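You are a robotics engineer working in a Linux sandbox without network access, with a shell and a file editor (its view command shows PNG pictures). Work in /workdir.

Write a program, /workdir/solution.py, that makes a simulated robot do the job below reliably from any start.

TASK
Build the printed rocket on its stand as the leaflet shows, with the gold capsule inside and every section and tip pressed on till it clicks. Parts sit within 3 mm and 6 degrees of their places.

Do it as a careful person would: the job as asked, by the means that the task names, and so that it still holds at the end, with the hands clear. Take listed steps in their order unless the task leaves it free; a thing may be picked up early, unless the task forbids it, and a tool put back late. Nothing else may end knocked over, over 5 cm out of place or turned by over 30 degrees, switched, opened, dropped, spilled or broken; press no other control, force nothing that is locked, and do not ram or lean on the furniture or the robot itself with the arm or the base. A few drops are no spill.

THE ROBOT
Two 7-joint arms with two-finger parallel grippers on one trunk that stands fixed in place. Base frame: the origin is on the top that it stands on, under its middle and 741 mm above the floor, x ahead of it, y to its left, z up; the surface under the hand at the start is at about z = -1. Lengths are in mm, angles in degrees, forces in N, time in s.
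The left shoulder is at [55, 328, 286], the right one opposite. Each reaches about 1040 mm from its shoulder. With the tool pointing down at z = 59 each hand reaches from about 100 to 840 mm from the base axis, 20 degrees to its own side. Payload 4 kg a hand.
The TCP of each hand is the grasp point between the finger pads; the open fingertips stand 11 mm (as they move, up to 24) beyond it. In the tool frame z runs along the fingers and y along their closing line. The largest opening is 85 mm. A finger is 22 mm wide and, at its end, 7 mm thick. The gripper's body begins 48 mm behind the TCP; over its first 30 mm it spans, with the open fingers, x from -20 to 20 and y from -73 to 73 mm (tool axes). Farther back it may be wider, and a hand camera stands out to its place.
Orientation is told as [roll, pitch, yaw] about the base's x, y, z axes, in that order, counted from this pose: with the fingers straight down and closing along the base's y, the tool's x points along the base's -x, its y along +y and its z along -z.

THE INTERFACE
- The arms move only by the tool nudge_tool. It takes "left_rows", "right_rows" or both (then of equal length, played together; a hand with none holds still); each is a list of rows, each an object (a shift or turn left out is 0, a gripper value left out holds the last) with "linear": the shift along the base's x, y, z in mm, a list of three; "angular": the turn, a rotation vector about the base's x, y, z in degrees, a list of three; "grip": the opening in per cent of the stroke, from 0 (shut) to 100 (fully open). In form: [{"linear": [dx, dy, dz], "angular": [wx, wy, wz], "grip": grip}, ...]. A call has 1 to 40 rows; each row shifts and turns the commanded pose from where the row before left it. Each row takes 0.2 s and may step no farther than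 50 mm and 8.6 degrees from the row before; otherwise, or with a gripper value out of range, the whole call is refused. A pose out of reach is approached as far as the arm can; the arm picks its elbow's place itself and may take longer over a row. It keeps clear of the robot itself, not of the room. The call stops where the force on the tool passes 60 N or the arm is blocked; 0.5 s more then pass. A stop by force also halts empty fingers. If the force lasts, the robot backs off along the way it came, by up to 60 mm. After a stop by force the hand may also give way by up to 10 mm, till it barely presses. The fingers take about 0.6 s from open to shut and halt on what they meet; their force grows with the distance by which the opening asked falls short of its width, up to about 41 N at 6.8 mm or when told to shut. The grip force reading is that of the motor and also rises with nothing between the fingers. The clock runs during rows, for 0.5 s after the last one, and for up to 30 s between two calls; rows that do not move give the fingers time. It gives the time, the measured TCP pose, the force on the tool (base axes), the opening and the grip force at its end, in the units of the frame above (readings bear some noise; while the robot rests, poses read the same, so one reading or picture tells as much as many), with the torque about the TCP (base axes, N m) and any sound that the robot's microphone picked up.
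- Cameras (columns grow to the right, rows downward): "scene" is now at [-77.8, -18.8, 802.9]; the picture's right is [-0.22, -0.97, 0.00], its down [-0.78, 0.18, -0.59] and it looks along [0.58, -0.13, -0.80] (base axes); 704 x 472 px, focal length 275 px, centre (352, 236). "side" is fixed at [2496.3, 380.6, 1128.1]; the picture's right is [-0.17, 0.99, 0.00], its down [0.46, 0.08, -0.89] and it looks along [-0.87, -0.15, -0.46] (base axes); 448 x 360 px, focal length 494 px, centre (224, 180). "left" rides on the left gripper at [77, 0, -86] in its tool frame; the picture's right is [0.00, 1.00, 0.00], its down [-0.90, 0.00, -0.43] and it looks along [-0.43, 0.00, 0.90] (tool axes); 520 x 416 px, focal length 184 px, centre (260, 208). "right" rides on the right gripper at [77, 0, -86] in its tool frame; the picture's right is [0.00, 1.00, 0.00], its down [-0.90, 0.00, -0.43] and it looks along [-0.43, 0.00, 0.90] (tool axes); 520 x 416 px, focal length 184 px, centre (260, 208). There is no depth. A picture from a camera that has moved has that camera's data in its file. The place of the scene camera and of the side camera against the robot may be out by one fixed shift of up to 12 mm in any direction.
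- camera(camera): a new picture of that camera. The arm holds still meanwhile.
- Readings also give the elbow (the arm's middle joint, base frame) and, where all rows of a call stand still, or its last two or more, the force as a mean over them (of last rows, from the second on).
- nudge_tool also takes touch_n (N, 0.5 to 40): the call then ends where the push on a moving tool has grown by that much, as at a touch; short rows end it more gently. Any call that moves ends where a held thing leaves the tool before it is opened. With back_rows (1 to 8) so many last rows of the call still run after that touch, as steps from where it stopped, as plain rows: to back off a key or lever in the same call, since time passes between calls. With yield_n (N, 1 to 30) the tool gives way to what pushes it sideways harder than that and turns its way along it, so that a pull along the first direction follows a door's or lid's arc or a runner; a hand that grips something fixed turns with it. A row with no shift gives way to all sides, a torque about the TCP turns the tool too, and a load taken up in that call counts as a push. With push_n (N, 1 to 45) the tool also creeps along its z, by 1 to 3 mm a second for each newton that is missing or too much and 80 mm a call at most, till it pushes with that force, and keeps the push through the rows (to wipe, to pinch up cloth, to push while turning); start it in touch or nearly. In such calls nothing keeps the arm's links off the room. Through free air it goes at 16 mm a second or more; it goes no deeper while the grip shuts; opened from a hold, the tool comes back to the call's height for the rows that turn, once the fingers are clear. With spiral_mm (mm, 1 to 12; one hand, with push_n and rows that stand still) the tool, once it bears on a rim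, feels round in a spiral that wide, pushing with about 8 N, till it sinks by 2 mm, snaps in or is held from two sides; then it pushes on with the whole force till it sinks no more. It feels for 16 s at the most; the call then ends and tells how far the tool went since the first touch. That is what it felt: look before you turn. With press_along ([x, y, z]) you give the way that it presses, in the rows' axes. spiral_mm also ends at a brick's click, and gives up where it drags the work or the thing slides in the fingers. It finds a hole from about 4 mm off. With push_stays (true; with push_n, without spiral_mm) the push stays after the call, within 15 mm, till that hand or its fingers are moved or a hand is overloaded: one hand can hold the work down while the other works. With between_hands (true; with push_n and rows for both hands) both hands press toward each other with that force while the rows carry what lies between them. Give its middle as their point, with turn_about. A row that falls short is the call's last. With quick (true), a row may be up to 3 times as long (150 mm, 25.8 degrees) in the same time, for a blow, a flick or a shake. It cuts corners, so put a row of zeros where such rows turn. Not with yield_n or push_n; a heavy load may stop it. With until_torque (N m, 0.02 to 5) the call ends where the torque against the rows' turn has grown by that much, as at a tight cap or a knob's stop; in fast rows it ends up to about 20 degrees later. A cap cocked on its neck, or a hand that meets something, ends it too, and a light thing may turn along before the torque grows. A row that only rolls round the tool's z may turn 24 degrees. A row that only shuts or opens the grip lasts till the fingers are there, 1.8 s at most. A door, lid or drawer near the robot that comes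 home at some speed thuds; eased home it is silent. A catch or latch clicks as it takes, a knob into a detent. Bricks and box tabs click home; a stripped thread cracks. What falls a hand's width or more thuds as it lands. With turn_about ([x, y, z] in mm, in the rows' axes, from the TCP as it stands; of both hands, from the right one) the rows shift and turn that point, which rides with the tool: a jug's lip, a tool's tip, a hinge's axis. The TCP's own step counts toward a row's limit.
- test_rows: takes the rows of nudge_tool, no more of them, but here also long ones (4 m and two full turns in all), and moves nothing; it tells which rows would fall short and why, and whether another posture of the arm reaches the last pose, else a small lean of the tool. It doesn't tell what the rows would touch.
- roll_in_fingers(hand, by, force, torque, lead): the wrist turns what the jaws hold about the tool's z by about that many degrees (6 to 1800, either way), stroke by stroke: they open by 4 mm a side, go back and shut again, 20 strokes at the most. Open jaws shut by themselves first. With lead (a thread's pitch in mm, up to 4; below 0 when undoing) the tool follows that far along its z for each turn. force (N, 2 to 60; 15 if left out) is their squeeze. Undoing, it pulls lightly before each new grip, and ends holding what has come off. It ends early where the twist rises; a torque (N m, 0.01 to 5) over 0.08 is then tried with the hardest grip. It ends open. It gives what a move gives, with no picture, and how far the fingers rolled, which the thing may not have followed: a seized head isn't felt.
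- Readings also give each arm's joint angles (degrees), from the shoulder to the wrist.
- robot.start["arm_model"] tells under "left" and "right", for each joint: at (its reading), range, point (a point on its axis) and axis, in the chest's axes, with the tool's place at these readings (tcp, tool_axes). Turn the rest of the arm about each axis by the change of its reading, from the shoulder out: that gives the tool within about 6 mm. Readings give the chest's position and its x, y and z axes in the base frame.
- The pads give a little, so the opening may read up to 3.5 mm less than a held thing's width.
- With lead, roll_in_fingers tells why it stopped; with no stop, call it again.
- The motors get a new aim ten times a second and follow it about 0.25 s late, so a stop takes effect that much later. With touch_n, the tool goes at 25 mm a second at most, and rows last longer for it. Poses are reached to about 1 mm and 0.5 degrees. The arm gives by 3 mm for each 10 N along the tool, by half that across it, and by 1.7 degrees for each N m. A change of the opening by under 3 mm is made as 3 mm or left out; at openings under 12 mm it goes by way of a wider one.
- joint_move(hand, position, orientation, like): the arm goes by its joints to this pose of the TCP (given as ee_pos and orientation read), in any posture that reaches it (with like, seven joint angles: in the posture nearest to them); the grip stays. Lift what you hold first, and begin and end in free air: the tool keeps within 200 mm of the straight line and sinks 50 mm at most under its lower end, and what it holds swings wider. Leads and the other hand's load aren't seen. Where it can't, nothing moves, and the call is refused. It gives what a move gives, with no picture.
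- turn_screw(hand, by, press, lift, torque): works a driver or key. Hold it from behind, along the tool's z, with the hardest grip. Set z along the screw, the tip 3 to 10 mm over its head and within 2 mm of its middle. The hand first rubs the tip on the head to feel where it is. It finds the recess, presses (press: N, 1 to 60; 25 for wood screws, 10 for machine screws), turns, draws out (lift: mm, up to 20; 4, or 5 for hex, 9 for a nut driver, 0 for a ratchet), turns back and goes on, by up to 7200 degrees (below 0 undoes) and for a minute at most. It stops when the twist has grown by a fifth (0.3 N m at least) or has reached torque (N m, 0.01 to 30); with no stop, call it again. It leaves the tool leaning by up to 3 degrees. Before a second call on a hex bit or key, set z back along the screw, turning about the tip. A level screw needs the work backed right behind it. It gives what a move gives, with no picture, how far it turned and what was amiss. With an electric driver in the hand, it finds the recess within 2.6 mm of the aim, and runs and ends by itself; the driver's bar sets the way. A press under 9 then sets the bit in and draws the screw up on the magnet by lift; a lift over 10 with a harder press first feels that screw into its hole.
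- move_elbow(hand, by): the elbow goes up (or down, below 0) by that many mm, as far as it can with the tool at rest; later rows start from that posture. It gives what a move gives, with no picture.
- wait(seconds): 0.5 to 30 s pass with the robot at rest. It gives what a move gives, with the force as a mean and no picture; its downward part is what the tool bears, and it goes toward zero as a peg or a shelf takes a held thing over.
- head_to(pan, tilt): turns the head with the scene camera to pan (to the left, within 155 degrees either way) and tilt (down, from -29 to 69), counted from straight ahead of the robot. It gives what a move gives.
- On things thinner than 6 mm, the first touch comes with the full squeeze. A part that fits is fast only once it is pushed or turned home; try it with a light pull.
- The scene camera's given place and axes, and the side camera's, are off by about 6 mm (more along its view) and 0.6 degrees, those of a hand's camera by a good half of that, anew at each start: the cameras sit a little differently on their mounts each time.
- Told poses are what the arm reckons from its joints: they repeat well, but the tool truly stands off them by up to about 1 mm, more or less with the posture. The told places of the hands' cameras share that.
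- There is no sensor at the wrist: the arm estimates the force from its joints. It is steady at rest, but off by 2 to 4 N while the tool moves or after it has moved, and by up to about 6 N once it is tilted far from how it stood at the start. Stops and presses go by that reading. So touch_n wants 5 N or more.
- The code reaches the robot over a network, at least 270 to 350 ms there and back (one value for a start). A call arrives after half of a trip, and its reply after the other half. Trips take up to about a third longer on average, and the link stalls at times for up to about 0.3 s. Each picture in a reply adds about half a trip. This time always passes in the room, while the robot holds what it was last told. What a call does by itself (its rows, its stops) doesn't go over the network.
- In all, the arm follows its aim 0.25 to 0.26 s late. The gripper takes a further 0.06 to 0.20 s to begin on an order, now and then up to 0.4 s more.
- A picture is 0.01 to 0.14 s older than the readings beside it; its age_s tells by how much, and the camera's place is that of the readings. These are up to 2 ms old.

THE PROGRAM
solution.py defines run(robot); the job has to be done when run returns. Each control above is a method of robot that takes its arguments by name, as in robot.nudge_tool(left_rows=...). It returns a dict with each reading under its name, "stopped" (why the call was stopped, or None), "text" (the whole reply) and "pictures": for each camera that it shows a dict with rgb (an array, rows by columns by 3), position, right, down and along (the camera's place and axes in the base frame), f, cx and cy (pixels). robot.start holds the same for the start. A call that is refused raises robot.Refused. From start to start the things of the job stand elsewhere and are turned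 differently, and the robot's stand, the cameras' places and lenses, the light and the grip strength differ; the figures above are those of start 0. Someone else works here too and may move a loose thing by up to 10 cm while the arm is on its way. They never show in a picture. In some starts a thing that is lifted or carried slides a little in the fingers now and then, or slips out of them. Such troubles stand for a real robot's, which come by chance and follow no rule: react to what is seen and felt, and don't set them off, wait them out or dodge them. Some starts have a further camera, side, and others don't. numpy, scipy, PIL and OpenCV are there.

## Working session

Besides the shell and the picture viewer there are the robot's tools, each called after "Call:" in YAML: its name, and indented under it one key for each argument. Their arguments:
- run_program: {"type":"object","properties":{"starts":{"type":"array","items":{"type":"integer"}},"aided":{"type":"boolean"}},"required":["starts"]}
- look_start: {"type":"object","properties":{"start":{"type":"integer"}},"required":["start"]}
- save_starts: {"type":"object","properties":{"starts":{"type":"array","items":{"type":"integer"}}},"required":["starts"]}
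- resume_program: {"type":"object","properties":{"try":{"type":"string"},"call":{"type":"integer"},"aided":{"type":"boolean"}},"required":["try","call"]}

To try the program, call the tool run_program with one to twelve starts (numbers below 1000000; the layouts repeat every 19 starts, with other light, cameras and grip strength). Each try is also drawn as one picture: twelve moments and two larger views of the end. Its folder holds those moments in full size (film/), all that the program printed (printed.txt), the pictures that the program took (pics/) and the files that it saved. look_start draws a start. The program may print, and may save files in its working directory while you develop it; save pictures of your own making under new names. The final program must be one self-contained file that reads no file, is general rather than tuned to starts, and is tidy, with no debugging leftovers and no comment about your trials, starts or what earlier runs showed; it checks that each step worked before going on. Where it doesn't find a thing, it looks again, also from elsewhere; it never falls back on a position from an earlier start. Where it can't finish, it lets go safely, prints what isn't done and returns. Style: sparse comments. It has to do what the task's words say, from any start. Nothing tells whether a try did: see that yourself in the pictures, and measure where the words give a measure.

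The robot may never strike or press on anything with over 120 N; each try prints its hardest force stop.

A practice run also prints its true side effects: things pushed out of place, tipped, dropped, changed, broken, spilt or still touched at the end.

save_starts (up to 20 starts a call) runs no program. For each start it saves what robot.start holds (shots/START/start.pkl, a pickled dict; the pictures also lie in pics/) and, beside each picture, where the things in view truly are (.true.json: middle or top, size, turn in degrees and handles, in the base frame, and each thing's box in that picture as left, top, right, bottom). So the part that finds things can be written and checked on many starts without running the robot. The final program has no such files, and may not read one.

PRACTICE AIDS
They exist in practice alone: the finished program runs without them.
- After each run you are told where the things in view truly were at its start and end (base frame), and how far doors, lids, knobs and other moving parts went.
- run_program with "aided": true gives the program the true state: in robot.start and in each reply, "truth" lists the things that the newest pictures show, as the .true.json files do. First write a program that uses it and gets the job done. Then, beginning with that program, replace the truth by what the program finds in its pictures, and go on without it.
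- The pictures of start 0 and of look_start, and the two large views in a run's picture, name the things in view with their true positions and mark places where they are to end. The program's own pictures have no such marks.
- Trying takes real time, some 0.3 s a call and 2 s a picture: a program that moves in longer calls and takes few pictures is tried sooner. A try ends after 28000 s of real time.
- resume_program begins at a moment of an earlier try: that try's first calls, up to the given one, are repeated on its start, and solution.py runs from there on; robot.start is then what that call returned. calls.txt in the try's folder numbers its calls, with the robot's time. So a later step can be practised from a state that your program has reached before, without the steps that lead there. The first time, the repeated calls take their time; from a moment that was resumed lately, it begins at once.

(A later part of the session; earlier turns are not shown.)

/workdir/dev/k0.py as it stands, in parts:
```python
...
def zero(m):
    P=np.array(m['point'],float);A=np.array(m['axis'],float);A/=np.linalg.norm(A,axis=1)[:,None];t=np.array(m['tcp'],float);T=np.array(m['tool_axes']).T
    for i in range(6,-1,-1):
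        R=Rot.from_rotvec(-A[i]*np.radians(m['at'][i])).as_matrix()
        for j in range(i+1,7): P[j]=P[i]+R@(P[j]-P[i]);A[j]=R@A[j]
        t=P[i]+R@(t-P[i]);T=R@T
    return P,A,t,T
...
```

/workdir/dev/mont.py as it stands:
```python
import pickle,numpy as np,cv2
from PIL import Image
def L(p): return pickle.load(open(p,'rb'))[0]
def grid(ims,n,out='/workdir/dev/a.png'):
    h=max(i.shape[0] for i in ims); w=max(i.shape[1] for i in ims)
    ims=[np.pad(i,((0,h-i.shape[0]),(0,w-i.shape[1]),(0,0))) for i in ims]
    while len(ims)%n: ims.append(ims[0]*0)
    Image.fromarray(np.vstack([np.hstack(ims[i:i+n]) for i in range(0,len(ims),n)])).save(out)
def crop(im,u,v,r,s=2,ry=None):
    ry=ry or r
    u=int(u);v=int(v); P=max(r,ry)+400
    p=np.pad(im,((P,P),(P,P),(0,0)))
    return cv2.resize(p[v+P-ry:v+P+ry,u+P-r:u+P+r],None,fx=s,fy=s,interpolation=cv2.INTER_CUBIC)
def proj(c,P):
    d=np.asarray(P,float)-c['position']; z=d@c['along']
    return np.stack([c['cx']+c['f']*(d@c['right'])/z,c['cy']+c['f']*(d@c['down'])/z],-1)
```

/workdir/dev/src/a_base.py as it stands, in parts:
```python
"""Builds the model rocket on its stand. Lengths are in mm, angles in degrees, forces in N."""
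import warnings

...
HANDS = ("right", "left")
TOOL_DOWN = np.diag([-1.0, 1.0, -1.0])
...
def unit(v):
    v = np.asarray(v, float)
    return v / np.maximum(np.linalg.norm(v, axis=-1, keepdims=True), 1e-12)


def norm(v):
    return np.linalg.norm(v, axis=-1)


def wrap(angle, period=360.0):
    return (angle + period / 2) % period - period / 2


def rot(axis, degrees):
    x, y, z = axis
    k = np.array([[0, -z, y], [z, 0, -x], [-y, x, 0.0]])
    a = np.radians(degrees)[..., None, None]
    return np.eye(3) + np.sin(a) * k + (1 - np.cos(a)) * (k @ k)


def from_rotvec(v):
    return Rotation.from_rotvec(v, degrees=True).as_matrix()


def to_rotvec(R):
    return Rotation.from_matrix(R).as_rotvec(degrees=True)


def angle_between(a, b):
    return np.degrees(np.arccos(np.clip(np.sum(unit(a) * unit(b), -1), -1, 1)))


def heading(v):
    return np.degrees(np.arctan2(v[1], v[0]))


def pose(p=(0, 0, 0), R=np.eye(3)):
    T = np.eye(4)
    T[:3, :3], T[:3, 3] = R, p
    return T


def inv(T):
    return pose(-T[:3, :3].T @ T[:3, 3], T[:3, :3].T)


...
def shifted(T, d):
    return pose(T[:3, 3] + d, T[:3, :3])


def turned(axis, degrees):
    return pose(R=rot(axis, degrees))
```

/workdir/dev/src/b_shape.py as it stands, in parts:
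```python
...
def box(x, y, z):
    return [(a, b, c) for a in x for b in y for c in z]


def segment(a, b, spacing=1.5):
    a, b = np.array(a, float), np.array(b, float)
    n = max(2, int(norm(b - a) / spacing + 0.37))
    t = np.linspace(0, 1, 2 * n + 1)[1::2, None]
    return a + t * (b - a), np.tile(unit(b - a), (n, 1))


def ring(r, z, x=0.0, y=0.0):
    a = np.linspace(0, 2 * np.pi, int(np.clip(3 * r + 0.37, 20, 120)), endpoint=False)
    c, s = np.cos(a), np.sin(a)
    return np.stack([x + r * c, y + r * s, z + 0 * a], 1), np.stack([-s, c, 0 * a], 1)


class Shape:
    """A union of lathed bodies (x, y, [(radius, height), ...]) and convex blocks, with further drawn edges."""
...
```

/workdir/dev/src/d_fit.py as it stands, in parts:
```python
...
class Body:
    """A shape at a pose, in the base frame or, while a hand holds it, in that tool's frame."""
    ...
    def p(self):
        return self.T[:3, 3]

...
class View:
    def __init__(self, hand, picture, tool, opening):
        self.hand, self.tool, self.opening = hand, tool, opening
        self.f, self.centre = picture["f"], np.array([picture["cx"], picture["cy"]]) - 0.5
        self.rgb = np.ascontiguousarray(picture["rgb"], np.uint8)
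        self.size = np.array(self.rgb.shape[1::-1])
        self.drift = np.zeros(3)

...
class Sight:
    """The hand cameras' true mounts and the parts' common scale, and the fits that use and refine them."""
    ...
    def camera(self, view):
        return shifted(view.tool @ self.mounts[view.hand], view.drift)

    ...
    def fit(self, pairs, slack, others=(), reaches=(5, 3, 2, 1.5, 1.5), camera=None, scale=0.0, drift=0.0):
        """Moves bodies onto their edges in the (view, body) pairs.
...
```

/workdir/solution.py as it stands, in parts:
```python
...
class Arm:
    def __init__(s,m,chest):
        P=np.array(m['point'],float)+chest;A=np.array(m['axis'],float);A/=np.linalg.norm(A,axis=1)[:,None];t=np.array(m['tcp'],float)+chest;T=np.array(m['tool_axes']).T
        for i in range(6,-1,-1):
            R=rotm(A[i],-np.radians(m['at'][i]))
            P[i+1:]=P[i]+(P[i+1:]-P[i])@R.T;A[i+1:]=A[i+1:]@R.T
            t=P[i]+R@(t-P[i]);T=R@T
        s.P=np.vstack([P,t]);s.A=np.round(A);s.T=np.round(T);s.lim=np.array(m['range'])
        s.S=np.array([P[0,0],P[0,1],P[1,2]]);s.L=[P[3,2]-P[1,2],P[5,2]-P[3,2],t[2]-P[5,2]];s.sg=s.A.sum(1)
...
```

View /workdir/dev/a.png

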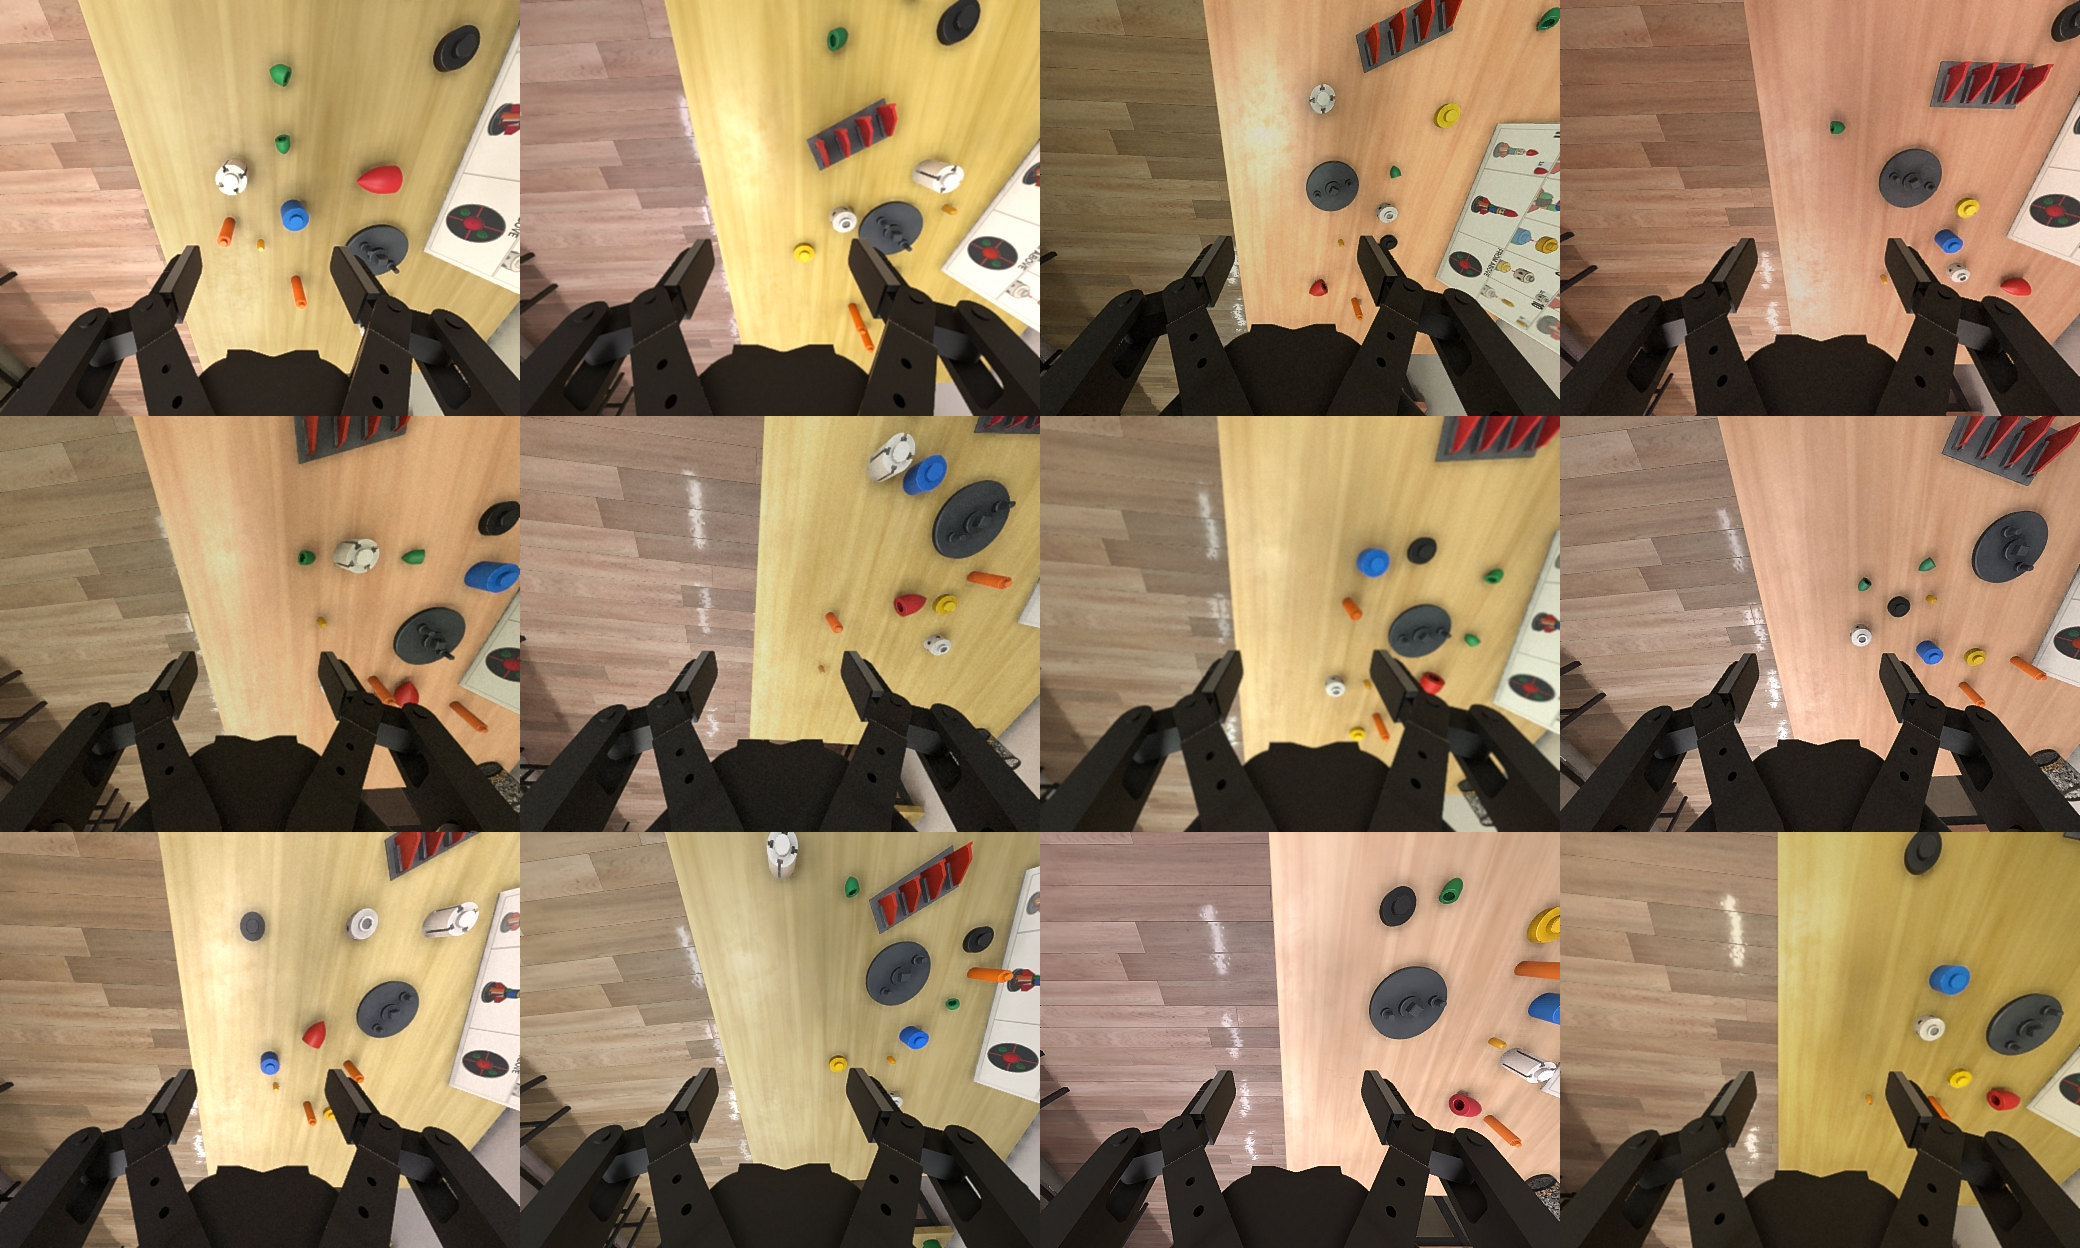

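```bash
cd /workdir/dev; cat > src/c_parts.py <<'EOF'


def section(height, radius=22, peg=11, peg_height=8, bevel=0.7, marks=()):
    top = height + peg_height
    return Shape([(0, 0, [(radius - bevel, 0), (radius, bevel), (radius, height - bevel), (radius - bevel, height),
                          (peg, height), (peg, top - 1.2), (peg - 1.2, top)])], marks=marks)


def cone(shank, height, radii, hole):
    return Shape([(0, 0, [(radii[0], 0), *zip(radii, np.linspace(shank, height, len(radii)))])], marks=[ring(hole, 0)])


def slot_edges():
    path = np.array([(21.9, 0, 6), (21.9, 2.3, 6), (21.9, 2.3, 50), (17.8, 2.3, 50), (17.8, 4.3, 50), (13.2, 4.3, 50),
                     (13.2, 0, 50)])
    paths = [path * (1, side, 1) @ rot(Z, turn).T for turn in (0, 90, 180, 270) for side in (1, -1)]
    return [segment(a, b, 1.2) for p in paths for a, b in zip(p, p[1:])]


PIN = 38.5 / 2 ** 0.5
SHAPES = {
    "stand": Shape([(0, 0, [(62, 1), (62, 9.8), (60, 12), (18, 12), (18, 20.9), (16.9, 22)]),
                    *[(k, k, [(9, 12), (9, 21), (8, 22), (5, 22), (5, 37), (4, 38)]) for k in (PIN, -PIN)]],
                   [box((-8, 8), (-8, 8), (22, 34.4)) + box((-6.4, 6.4), (-6.4, 6.4), (36,))]),
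    "tail": section(50, bevel=0.01, marks=slot_edges()),
    "fin": Shape(blocks=[box((0, 4), (-4, 4), (0, 43.5)),
                         box((4, 46.5), (-2, 2), (0, 20)) + box((4, 20.5), (-2, 2), (43.5,))]),
    "collar": section(13),
    "booster": section(62, 11, 6, 6.5),
    "tip": cone(7, 27.5, [11, 10.9, 10.4, 9.1, 7.0, 4.25, 0.8], 7),
    "tank": section(36),
    "band": section(13),
    "cabin": section(26, marks=[ring(7.7, 34)]),
    "capsule": Shape([(0, 0, [(6.35, 0), (7.15, 0.8), (7.15, 19), (3.8, 24)])]),
    "nose": cone(14, 55.7, [22, 21.7, 20.1, 17.2, 13.2, 7.8, 1.2], 12),
}
CONTRAST = np.array([[0.3, 0.5, 0.2], [0.8, -0.8, 0], [0.35, 0.35, -0.7]])


def fingertip(opening):
    """How far the fingertips stand beyond the TCP."""
    return np.sqrt(57.15 ** 2 - (opening / 2 - 5.4) ** 2) - 32.5


@functools.lru_cache(None)
def gripper(opening):
    end, blocks = fingertip(opening), [box((-38, 38), (-38, 38), (-130, -75)) + box((-18, 18), (-30, 30), (-48,))]
    for side in (1, -1):
        pad, back, outer, knuckle = side * (opening / 2 + np.array([0, 7, 13, 27]))
        blocks += [box((-11, 11), (pad, back), (end - 38, end)) + box((-9, 9), (outer,), (end - 38, end - 6)),
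                   box((-14, 14), (pad + 3 * side, knuckle), (end - 50, end - 38))
                   + box((-20, 20), (8 * side, 68 * side), (-85, -75))]
    return Shape(blocks=blocks)
EOF
sed -i 's/^import warnings/import functools\nimport warnings/' src/a_base.py
sed -i 's/self.hand, self.tool, self.opening = hand, tool, opening/self.hand, self.tool, self.opening = hand, tool, round(opening)/' src/d_fit.py
cat > src/e_arm.py <<'EOF'


# ---------------------------------------------------------------- kinematics

class Arm:
    """One arm's kinematics, taken back to all joints at zero from the robot's own model of it."""

    SWIVELS = np.arange(-75.0, 76, 15)

    def __init__(self, model, chest):
        points = np.vstack([model["point"], model["tcp"]]) + chest
        axes, tool = unit(model["axis"]), np.array(model["tool_axes"]).T
        for i in range(6, -1, -1):
            R = rot(axes[i], -model["at"][i])
            points[i + 1:] = points[i] + (points[i + 1:] - points[i]) @ R.T
            axes[i + 1:], tool = axes[i + 1:] @ R.T, R @ tool
        self.points, self.axes, self.zero = points, np.round(axes), np.round(tool)
        self.limits = np.array(model["range"])
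        self.shoulder = np.array([*points[0, :2], points[1, 2]])
        self.lengths = np.diff(points[1::2, 2])

    def chain(self, q):
        """The joints' places followed by the TCP, the joints' axes and the tool's axes."""
        R = np.broadcast_to(np.eye(3), q.shape[:-1] + (3, 3))
        points, axes = [np.broadcast_to(self.points[0], q.shape[:-1] + (3,))], []
        for i in range(7):
            R = R @ rot(self.axes[i], q[..., i])
            axes.append(R @ self.axes[i])
            points.append(points[-1] + R @ (self.points[i + 1] - self.points[i]))
        return np.stack(points, -2), np.stack(axes, -2), R @ self.zero

    def tool(self, q):
        points, _, R = self.chain(q)
        return pose(points[7], R)

    def postures(self, T):
        """Joint angles near those that reach T, for several places of the elbow and all four branches."""
        upper, lower, wrist = self.lengths
        v = T[:3, 3] - wrist * T[:3, 2] - self.shoulder
        d, n = norm(v), unit(v)
        if not upper - lower < d < upper + lower:
            return np.zeros((0, 7))
        bend = np.arccos((d * d - upper ** 2 - lower ** 2) / (2 * upper * lower))
        a = (d * d + upper ** 2 - lower ** 2) / (2 * d)
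        elbow = a * n + np.sqrt(upper ** 2 - a * a) * rot(n, self.SWIVELS) @ unit(Z - n * n[2])
        z = elbow / upper
        x = ((v - elbow) / lower - np.cos(bend) * z) / np.sin(bend)
        first = np.stack([x, np.cross(z, x), z], -1)
        last = np.swapaxes(first @ rot(Y, np.degrees(bend)), 1, 2) @ T[:3, :3] @ self.zero.T

        def angles(M, s):
            return np.stack([np.arctan2(s * M[:, 1, 2], s * M[:, 0, 2]), s * np.arccos(np.clip(M[:, 2, 2], -1, 1)),
                             np.arctan2(s * M[:, 2, 1], -s * M[:, 2, 0])], 1)

        q = [np.hstack([angles(first, s), np.full((len(z), 1), bend), angles(last, t)]) for s in (1, -1) for t in (1, -1)]
        return np.degrees(np.vstack(q)) * self.axes.sum(1)

    def solve(self, q, T):
        """The posture next to q that reaches T, or None."""
        for _ in range(20):
            points, axes, R = self.chain(q)
            miss = np.concatenate([T[:3, 3] - points[7], 5 * to_rotvec(T[:3, :3] @ R.T)])
            if norm(miss) < 0.05:
                return q
            J = np.hstack([np.radians(np.cross(axes, points[7] - points[:7])), 5 * axes]).T
            step = J.T @ np.linalg.solve(J @ J.T + 0.02 * np.eye(6), miss)
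            q = q + step / max(1, abs(step).max() / 12)
        return None

    def margin(self, q):
        """Degrees left before a joint's limit, or before the elbow comes too near straight."""
        return np.minimum(np.minimum(q - self.limits[:, 0], self.limits[:, 1] - q).min(-1), q[..., 3] - 14)
EOF
cat > x0.py <<'EOF'

# ---- experiment harness
import pickle
np.set_printoptions(precision=2,suppress=True,linewidth=170)
CAM_R=from_rotvec(to_rotvec(np.array([[0,1,0],[-0.9026,0,-0.4305],[-0.4305,0,0.9026]]).T))
def dn(y,lean=0): return rot(Z,y)@rot(Y,-lean)@TOOL_DOWN
class Bot:
    def __init__(s,robot,model=None):
        s.r=robot;s.last=robot.start;m=model or robot.start['arm_model'];s.arm={h:Arm(m[h],np.array([0.1,0.1,285.7])) for h in HANDS};s.n=0
        s.S=Sight({'right':pose((70.42,-1.13,-75.21),CAM_R@from_rotvec([.27,-.13,-.03])),'left':pose((76.9,3.3,-84),CAM_R)});s.S.scale=1.064
    def T(s,h='right'): return pose(s.last[h+'_ee_pos'],Rotation.from_euler('xyz',s.last[h+'_orientation'],degrees=True).as_matrix()@TOOL_DOWN)
    def brief(s,h='right'):
        return ' | '.join(l.replace(h+'_','') for l in s.last['text'].split('\n') if not l.startswith(('left' if h=='right' else 'right','chest','head',h+'_elbow',h+'_joint',h+' joints')))
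    def nudge(s,rows,h='right',show=False,**k):
        s.last=s.r.nudge_tool(**{h+'_rows':rows},**k)
        if show or s.last['stopped']: print('  ',k,s.brief(h))
    def go(s,T,h='right',step=45,grip=None,**k):
        A=s.T(h);d=T[:3,3]-A[:3,3];w=to_rotvec(T[:3,:3]@A[:3,:3].T);n=max(1,int(np.ceil(max(norm(d)/step,norm(w)/8))))
        rows=[{'linear':(d/n).tolist(),'angular':(w/n).tolist()} for _ in range(n)]
        if grip is not None: rows[0]['grip']=grip/.85
        s.nudge(rows,h,**k)
    def by(s,d,h='right',step=45,**k): s.go(shifted(s.T(h),d),h,step,**k)
    def grip(s,w,h='right',**k): s.nudge([{'grip':min(100,w/.85)}],h,**k)
    def jm(s,T,h='right'):
        a=s.arm[h];Q=a.postures(T);q0=np.array(s.last[h+'_joint angles'])
        cost=-np.minimum(a.margin(Q),30)+abs(Q-q0).sum(1)*.02+abs(np.tile(a.SWIVELS,4))*.1
        q=a.solve(Q[cost.argmin()],T)
        P=a.chain(q0+np.linspace(0,1,30)[:,None]*(q-q0))[0][:,7]
        t=s.last['clock']
        s.last=s.r.joint_move(hand=h,position=T[:3,3].tolist(),orientation=Rotation.from_matrix(T[:3,:3]@TOOL_DOWN.T).as_euler('xyz',degrees=True).tolist(),like=q.tolist())
        print('   jm dq %.0f dt %.1f minz %.0f err %.1f'%(abs(q-q0).max(),s.last['clock']-t,P[:,2].min(),abs(q-s.last[h+'_joint angles']).max()),s.last['stopped'])
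    def look(s,h='right'):
        c=s.r.camera(camera=h)['pictures'][h]
        C=pose(c['position'],from_rotvec(to_rotvec(np.array([c['right'],c['down'],c['along']]).T)))
        N={'left':pose((77.8,.15,-86.5),CAM_R),'right':pose((75.5,.2,-86.3),CAM_R)}[h]
        v=View(h,c,C@inv(N),s.last[h+'_opening']);s.n+=1
        pickle.dump((c,{k:x for k,x in s.last.items() if k!='pictures'}),open(f'v{s.n}.pkl','wb'))
        return v
def show(b): return f'{b.kind} {b.p} yaw {heading(b.T[:3,0]):.1f} tilt {angle_between(b.axis,Z):.1f} score {b.score:.2f}'
EOF
cat > e4.py <<'EOF'
def run(robot):
    b=Bot(robot);S=b.S;s=S.scale;z0=-7.7
    b.jm(pose((300,560,330),dn(0)),'left')
    stand=Body('stand',pose((244,84,z0),rot(Z,-116)))
    b.jm(pose((244,84,200),dn(60)));b.by([0,0,-110]);v=b.look()
    S.fit([(v,stand)],{stand:[3,3,.01,.01,.01,3]});print(show(stand))
    b.by([0,0,110])
    tail=Body('tail',pose((443,204,z0),rot(Z,-166)))
    G=pose((443,204,z0+28+fingertip(47)),dn(60))
    b.go(shifted(G,[0,0,110]));b.go(shifted(G,[0,0,40]));v=b.look();S.fit([(v,tail)],{tail:[3,3,.01,.01,.01,3]});print(show(tail))
    G[:2,3]=tail.p[:2];b.go(G,step=15);b.grip(0,show=True);held=Body('tail',inv(b.T())@tail.T,'right')
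    b.by([0,0,100],step=25)
    yaw=heading(stand.T[:3,0]);yaw=heading(tail.T[:3,0])+wrap(yaw-heading(tail.T[:3,0]),90)
    seat=pose(stand.p+22*s*Z,rot(Z,yaw))
    b.go(shifted(seat,[0,0,70])@inv(held.T));b.go(shifted(seat,[0,0,22])@inv(held.T))
    for k in range(2):
        v=b.look();print('before',held.p);S.fit([(v,held),(v,stand)],{held:[2,.3,2,.5,3,2],stand:[1,1,.01,.01,.01,1]},[held,stand]);print(show(held),show(stand))
        seat=pose(stand.p+22*s*Z,rot(Z,yaw+wrap(heading(stand.T[:3,0])-yaw,90)));print('off',(inv(seat)@v.tool@held.T)[:3,3])
        b.go(shifted(seat,[0,0,18])@inv(held.T))
    print('seat z of tcp',(seat@inv(held.T))[2,3])
    b.nudge([{'linear':[0,0,-1.5]}]*16,touch_n=8,show=True)
    for f in(10,20,30,40): b.nudge([{}]*5,push_n=f,show=True)
    b.by([0,0,0],show=True)
    b.grip(70,show=True);b.by([0,0,50]);v=b.look();tail.T=seat
    S.fit([(v,tail),(v,stand)],{tail:[1,1,3,1,1,3],stand:[1,1,.01,.01,.01,1]},[tail,stand]);print(show(tail),show(stand),'seat',seat[:3,3])
    b.by([0,0,50])
    for i,(x,y) in enumerate([(298,297),(334,293),(371,290),(408,286)]):
        fin=Body('fin',pose((x+24.7*.1045,y+24.7*.9945,-3.2),rot(Z,-96)))
        g=pose((23*s,0,17*s+fingertip(4)),dn(0 if i in(0,1) else 180))
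        b.jm(shifted(fin.T@g,[0,0,150]));b.go(shifted(fin.T@g,[0,0,45]),grip=22);v=b.look()
        S.fit([(v,fin)],{fin:[2,2,.5,.5,.5,2]});print(show(fin))
        b.go(fin.T@g,step=15);b.grip(0,show=True);held=Body('fin',inv(b.T())@fin.T,'right');b.by([0,0,30],step=10,show=True);b.by([0,0,120])
        def seat_of(): return tail.T@turned(Z,90*i)@pose((13.5*s,0,6*s))
        b.jm(shifted(seat_of(),[0,0,110])@inv(held.T));b.go(shifted(seat_of(),[0,0,44*s+6])@inv(held.T))
        for k in range(3):
            v=b.look();S.fit([(v,held),(v,tail)],{held:[1,.3,1,.5,2,.5],tail:[1,1,.2,.2,.2,1]},[held,tail,stand]);print(show(held),show(tail))
            E=inv(seat_of())@v.tool@held.T;print('off',E[:3,3],to_rotvec(E[:3,:3]))
            if k<2:
                W=shifted(seat_of(),[0,0,44*s+2])@inv(held.T);d=W[:3,3]-v.tool[:3,3];b.nudge([{'linear':d.tolist(),'angular':to_rotvec(W[:3,:3]@v.tool[:3,:3].T).tolist()},{}])
        zs=(seat_of()@inv(held.T))[2,3];print('seat z of tcp',zs)
        if i==3: b.nudge([{'linear':[1,.7,0]}])
        b.nudge([{'linear':[0,0,-1]}]*10,touch_n=6,show=True)
        if b.T()[2,3]>zs+42:
            b.nudge([{}]*3,push_n=10,spiral_mm=2,show=True)
        b.nudge([{'linear':[0,0,-2.5]}]*21,touch_n=12,show=True)
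        b.nudge([{}]*5,push_n=15,show=True);b.look()
        b.grip(20);b.by([0,0,60]);b.look();b.by([0,0,70])
    pickle.dump((tail.T,stand.T),open('state.pkl','wb'))
EOF
cat > mk.sh <<'EOF'
#!/bin/bash
cd /workdir/dev; cat src/a_base.py src/b_shape.py src/c_parts.py src/d_fit.py src/e_arm.py x0.py $1 > ../solution.py; python3 -c "exec(open('../solution.py').read())"
EOF
chmod +x mk.sh; ./mk.sh e4.py
```

```text
(no output)
```

Call:
run_program:
  starts: [15]
  aided: true

```text
start 15: the program crashed; ended at 167 s after 93 calls; force stops 0; side effects: none; picture: runs/006_start15/film.png
truly, at the start (base frame, mm): rocket stand middle [244.0, 84.0, 13.0], turned -116.0 degrees; tail section middle [443.0, 204.0, 23.0], turned -166.0 degrees; fin middle [298.0, 297.0, 20.0], turned -96.0 degrees; fin middle [334.0, 293.0, 20.0], turned -96.0 degrees; fin middle [371.0, 290.0, 20.0], turned -96.0 degrees; fin middle [408.0, 286.0, 20.0], turned -96.0 degrees; capsule middle [344.0, -119.0, 5.0], turned 10.0 degrees; booster middle [429.0, -171.0, 29.0], turned -48.0 degrees; booster middle [203.0, -130.0, 29.0], turned -148.0 degrees; collar middle [289.0, 214.0, 4.0], turned -174.0 degrees; tank section middle [131.0, -169.0, 16.0], turned -22.0 degrees; band middle [124.0, -57.0, 4.0], turned 43.0 degrees; cabin section middle [358.0, -218.0, 10.0], turned 136.0 degrees; nose cone middle [378.0, 22.0, 14.0], turned -128.0 degrees; booster tip middle [185.0, 392.0, 2.0], turned -16.0 degrees; booster tip middle [405.0, 393.0, 2.0], turned 69.0 degrees
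truly, at the end (base frame, mm): rocket stand middle [244.0, 83.0, 13.0], turned -116.0 degrees; tail section middle [244.0, 84.0, 47.0], turned 154.0 degrees; fin middle [209.0, 101.0, 45.0], turned 154.0 degrees; fin middle [227.0, 49.0, 45.0], turned -116.0 degrees; fin middle [280.0, 67.0, 45.0], turned -26.0 degrees; fin middle [408.0, 286.0, 20.0], turned -96.0 degrees; capsule middle [344.0, -119.0, 5.0], turned 10.0 degrees; booster middle [429.0, -171.0, 29.0], turned -48.0 degrees; booster middle [203.0, -130.0, 29.0], turned -148.0 degrees; collar middle [289.0, 214.0, 4.0], turned -174.0 degrees; tank section middle [131.0, -169.0, 16.0], turned -22.0 degrees; band middle [124.0, -57.0, 4.0], turned 43.0 degrees; cabin section middle [358.0, -218.0, 10.0], turned 136.0 degrees; nose cone middle [378.0, 22.0, 14.0], turned -128.0 degrees; booster tip middle [185.0, 392.0, 2.0], turned -16.0 degrees; booster tip middle [405.0, 393.0, 2.0], turned 69.0 degrees
t 0.1 score 0.87
   {} clock: 138.3 | ee_pos: [371.3, 289.7, 39.6] | orientation: [0.2, -0.2, 84.0] | contact_force: [1.8, -1.0, -0.4] | mean force: [1.83, -1.04, -0.51] | wrist_torque: [0.24, 0.12, -0.01] | opening: 4.3 | gripper_force: 36.9
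   {} clock: 139.8 | ee_pos: [371.0, 290.2, 70.7] | orientation: [0.2, -0.2, 84.0] | contact_force: [1.0, -1.9, -0.9] | wrist_torque: [0.25, 0.08, -0.13] | opening: 4.3 | gripper_force: 37.3
   jm dq 77 dt 4.7 minz 175 err 1.2 None
fin [-24.85   0.06  42.9 ] yaw -0.1 tilt 179.7 score 0.86 tail [244.    83.52  16.11] yaw 153.6 tilt 0.1 score 0.84
off [-0.57  0.33 53.18] [-0.06  0.71  0.23]
fin [-24.89   0.03  42.82] yaw -0.1 tilt 179.6 score 0.87 tail [243.79  83.4   16.11] yaw 153.6 tilt 0.1 score 0.88
off [ 0.26 -0.17 48.82] [-0.07  0.2  -0.33]
fin [-24.91  -0.04  42.77] yaw -0.0 tilt 179.5 score 0.85 tail [243.82  83.57  16.11] yaw 153.6 tilt 0.1 score 0.90
off [ 0.3  -0.23 48.87] [-0.13  0.25  0.12]
seat z of tcp 65.42941544226714
   {'touch_n': 6} clock: 154.3 | ee_pos: [279.0, 66.5, 104.2] | orientation: [0.2, 0.1, 153.7] | contact_force: [1.1, -0.5, 0.1] | wrist_torque: [0.08, 0.09, -0.01] | opening: 4.3 | gripper_force: 37.3
   {'touch_n': 12} clock: 159.1 | ee_pos: [279.1, 66.6, 65.0] | orientation: [0.0, 0.1, 153.9] | contact_force: [0.8, -1.1, 1.0] | wrist_torque: [0.19, -0.05, -0.05] | opening: 4.3 | gripper_force: 37.2 | stopped in row 20 (right hand): the force on the tool changed by as much as was asked; the commanded pose now lies on the row's line, as far along as the tool got
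   {'push_n': 15} clock: 161.0 | ee_pos: [279.6, 66.8, 64.7] | orientation: [-0.1, -0.4, 154.0] | contact_force: [0.1, -5.5, 15.4] | mean force: [0.27, -5.17, 14.09] | wrist_torque: [0.17, 0.33, 0.01] | opening: 4.3 | gripper_force: 37.0
Traceback (most recent call last):
  File "solution.py", line 531, in run
    b.jm(shifted(fin.T@g,[0,0,150]));b.go(shifted(fin.T@g,[0,0,45]),grip=22);v=b.look()
    ~~~~^^^^^^^^^^^^^^^^^^^^^^^^^^^^
  File "solution.py", line 488, in jm
    cost=-np.minimum(a.margin(Q),30)+abs(Q-q0).sum(1)*.02+abs(np.tile(a.SWIVELS,4))*.1
         ~~~~~~~~~~~~~~~~~~~~~~~~~~~~~~~~~~~~~~~~~~~~~~~~^~~~~~~~~~~~~~~~~~~~~~~~~~~~~
ValueError: operands could not be broadcast together with shapes (0,) (44,)
```

```bash
cd /workdir; sed 's/| wrist_torque: [^|]*//; s/the force on the tool changed.*//' runs/006_start15/printed.txt | cut -c1-330 | head -62; cd dev; python3 -c "
from mont import *
import glob
ims=[L(f'../runs/006_start15/v{i}.pkl')['rgb'] for i in (2,4,5,6,9,10,11,15,21)]
grid([crop(i,260,215,140,2,110) for i in ims],3)"
```

```text
   jm dq 22 dt 2.0 minz 329 err 0.7 None
   jm dq 58 dt 3.6 minz 199 err 0.7 None
stand [243.97  83.62  -7.7 ] yaw -115.7 tilt 0.0 score 0.66
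tail [442.34 203.81  -7.7 ] yaw -165.7 tilt 0.0 score 0.77
   {} clock: 16.7 | ee_pos: [442.1, 203.2, 42.0] | orientation: [0.0, 0.2, 60.0] | contact_force: [-0.1, -1.4, -1.2] | mean force: [0.39, -1.46, -0.76] | opening: 46.8 | gripper_force: 40.8
before [-0.82  0.1  49.7 ]
tail [-0.84  0.05 49.39] yaw 45.6 tilt 179.9 score 0.83 stand [243.99  83.65  -7.7 ] yaw -115.8 tilt 0.0 score 0.64
off [-0.08  0.55 22.7 ]
before [-0.84  0.05 49.39]
tail [-0.87  0.05 49.42] yaw 45.6 tilt 179.9 score 0.82 stand [244.    83.67  -7.7 ] yaw -115.8 tilt 0.0 score 0.63
off [-0.09 -0.88 18.26]
seat z of tcp 65.12430741435938
   {'touch_n': 8} clock: 29.3 | ee_pos: [243.3, 83.4, 65.1] | orientation: [0.0, 0.3, 20.0] | contact_force: [0.2, -0.3, -0.1] | opening: 46.8 | gripper_force: 40.5 | stopped in row 16 (right hand): 
   {'push_n': 10} clock: 31.2 | ee_pos: [243.3, 83.6, 65.1] | orientation: [0.0, 0.2, 20.0] | contact_force: [0.0, -0.1, 7.6] | mean force: [0.05, -1.74, 8.91] | opening: 46.8 | gripper_force: 40.9
   {'push_n': 20} clock: 33.1 | ee_pos: [243.2, 83.6, 65.1] | orientation: [0.0, 0.1, 20.0] | contact_force: [-0.8, -6.9, 20.6] | mean force: [-1.19, -3.77, 18.26] | opening: 46.8 | gripper_force: 40.9
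   {'push_n': 30} clock: 34.9 | ee_pos: [243.2, 83.6, 64.9] | orientation: [0.0, 0.0, 20.0] | contact_force: [-2.9, -8.8, 30.8] | mean force: [-2.68, -8.0, 28.43] | opening: 46.8 | gripper_force: 41.3
   {'push_n': 40} clock: 36.8 | ee_pos: [243.2, 83.7, 64.7] | orientation: [0.0, -0.2, 20.0] | contact_force: [-3.6, -10.7, 38.8] | mean force: [-3.62, -10.72, 38.33] | opening: 46.8 | gripper_force: 41.1
   {} clock: 37.8 | ee_pos: [243.3, 83.7, 64.7] | orientation: [0.0, -0.2, 20.0] | contact_force: [-3.7, -10.8, 38.2] | mean force: [-3.65, -10.67, 38.27] | opening: 46.8 | gripper_force: 41.0
   {} clock: 39.9 | ee_pos: [243.1, 83.3, 64.6] | orientation: [-0.1, -0.1, 20.0] | contact_force: [1.5, -0.2, -0.1] | mean force: [1.35, -0.24, 0.08] | opening: 70.7 | gripper_force: 0.1
tail [243.59  83.41  16.01] yaw 154.2 tilt 0.1 score 0.84 stand [243.85  83.19  -7.7 ] yaw -115.7 tilt 0.0 score 0.65 seat [244.    83.67  15.71]
   jm dq 89 dt 5.6 minz 145 err 3.0 None
fin [300.17 322.18  -3.17] yaw -96.0 tilt 0.1 score 0.80
   {} clock: 53.7 | ee_pos: [297.7, 298.4, 39.9] | orientation: [-0.3, 0.2, -96.1] | contact_force: [0.1, -1.2, 0.3] | mean force: [0.11, -1.23, 0.4] | opening: 4.3 | gripper_force: 37.3
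   {} clock: 55.5 | ee_pos: [297.3, 297.9, 69.6] | orientation: [-0.3, 0.1, -96.1] | contact_force: [1.1, -1.1, -0.8] | opening: 4.3 | gripper_force: 37.3
   jm dq 111 dt 6.6 minz 176 err 1.6 None
fin [23.27  0.06 43.29] yaw 179.9 tilt 179.6 score 0.81 tail [244.11  83.51  16.02] yaw 154.1 tilt 0.1 score 0.78
off [ 1.03  0.2  52.46] [-0.36 -0.39 -0.  ]
fin [23.28  0.   43.33] yaw 179.9 tilt 179.7 score 0.80 tail [243.85  83.67  16.01] yaw 154.3 tilt 0.1 score 0.77
off [-0.67 -0.1  49.24] [ 0.08  0.15 -0.21]
fin [23.24  0.01 43.34] yaw 180.0 tilt 179.6 score 0.78 tail [243.89  83.6   16.  ] yaw 154.3 tilt 0.1 score 0.78
off [ 0.13  0.3  48.35] [0.09 0.11 0.22]
seat z of tcp 65.5722852801143
   {'touch_n': 6} clock: 72.0 | ee_pos: [210.0, 100.2, 104.0] | orientation: [0.1, 0.5, 154.5] | contact_force: [1.7, -2.3, 1.1] | opening: 4.3 | gripper_force: 37.6
   {'touch_n': 12} clock: 76.8 | ee_pos: [209.6, 100.5, 65.1] | orientation: [0.1, 0.8, 154.3] | contact_force: [0.1, -2.3, 1.5] | opening: 4.3 | gripper_force: 37.1 | stopped in row 20 (right hand): 
   {'push_n': 15} clock: 78.7 | ee_pos: [209.7, 100.7, 65.0] | orientation: [-0.1, 0.8, 154.2] | contact_force: [-0.1, -4.3, 14.0] | mean force: [-0.49, -4.3, 12.87] | opening: 4.3 | gripper_force: 37.0
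   jm dq 115 dt 6.8 minz 188 err 1.3 None
fin [337.05 318.51  -3.18] yaw -95.7 tilt 0.2 score 0.82
   {} clock: 96.1 | ee_pos: [333.9, 293.7, 38.7] | orientation: [0.1, -0.3, -95.5] | contact_force: [0.8, -1.9, 1.1] | mean force: [0.73, -1.93, 0.96] | opening: 4.3 | gripper_force: 37.1
   {} clock: 97.6 | ee_pos: [334.3, 293.5, 68.8] | orientation: [0.1, -0.3, -95.5] | contact_force: [2.3, -0.3, -0.6] | opening: 4.3 | gripper_force: 37.4
   jm dq 77 dt 4.4 minz 174 err 1.1 None
fin [24.65  0.2  42.01] yaw -179.8 tilt 179.6 score 0.81 tail [243.98  83.56  16.06] yaw 153.7 tilt 0.0 score 0.84
off [ 1.79 -0.42 53.27] [-0.1  -0.    0.48]
fin [24.74  0.11 42.16] yaw -179.7 tilt 179.4 score 0.84 tail [244.02  83.8   16.08] yaw 153.6 tilt 0.0 score 0.85
off [-0.59 -0.13 48.58] [-0.19  0.2   0.05]
fin [24.73  0.09 42.18] yaw -179.7 tilt 179.4 score 0.85 tail [244.01  83.81  16.12] yaw 153.6 tilt 0.1 score 0.85
off [-0.59 -0.16 48.62] [-0.22  0.27  0.01]
seat z of tcp 64.94976417153461
   {'touch_n': 6} clock: 111.8 | ee_pos: [226.7, 48.9, 103.4] | orientation: [-0.4, -0.4, -116.1] | contact_force: [-0.3, -1.3, 0.9] | opening: 4.3 | gripper_force: 37.1
   {'touch_n': 12} clock: 116.5 | ee_pos: [226.5, 48.7, 64.4] | orientation: [-0.1, -0.2, -116.0] | contact_force: [0.5, -2.0, 2.3] | opening: 4.3 | gripper_force: 37.4 | stopped in row 19 (right hand): 
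   {'push_n': 15} clock: 118.3 | ee_pos: [226.5, 49.0, 64.4] | orientation: [0.0, -0.1, -116.1] | contact_force: [0.2, -5.5, 14.8] | mean force: [-0.93, -5.55, 13.69] | opening: 4.3 | gripper_force: 37.3
   jm dq 156 dt 8.9 minz 189 err 2.4 None
fin [373.63 314.44  -3.25] yaw -95.8 tilt 0.1 score 0.87
   {} clock: 138.3 | ee_pos: [371.3, 289.7, 39.6] | orientation: [0.2, -0.2, 84.0] | contact_force: [1.8, -1.0, -0.4] | mean force: [1.83, -1.04, -0.51] | opening: 4.3 | gripper_force: 36.9
   {} clock: 139.8 | ee_pos: [371.0, 290.2, 70.7] | orientation: [0.2, -0.2, 84.0] | contact_force: [1.0, -1.9, -0.9] | opening: 4.3 | gripper_force: 37.3
   jm dq 77 dt 4.7 minz 175 err 1.2 None
fin [-24.85   0.06  42.9 ] yaw -0.1 tilt 179.7 score 0.86 tail [244.    83.52  16.11] yaw 153.6 tilt 0.1 score 0.84
off [-0.57  0.33 53.18] [-0.06  0.71  0.23]
fin [-24.89   0.03  42.82] yaw -0.1 tilt 179.6 score 0.87 tail [243.79  83.4   16.11] yaw 153.6 tilt 0.1 score 0.88
off [ 0.26 -0.17 48.82] [-0.07  0.2  -0.33]
fin [-24.91  -0.04  42.77] yaw -0.0 tilt 179.5 score 0.85 tail [243.82  83.57  16.11] yaw 153.6 tilt 0.1 score 0.90
off [ 0.3  -0.23 48.87] [-0.13  0.25  0.12]
seat z of tcp 65.42941544226714
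```

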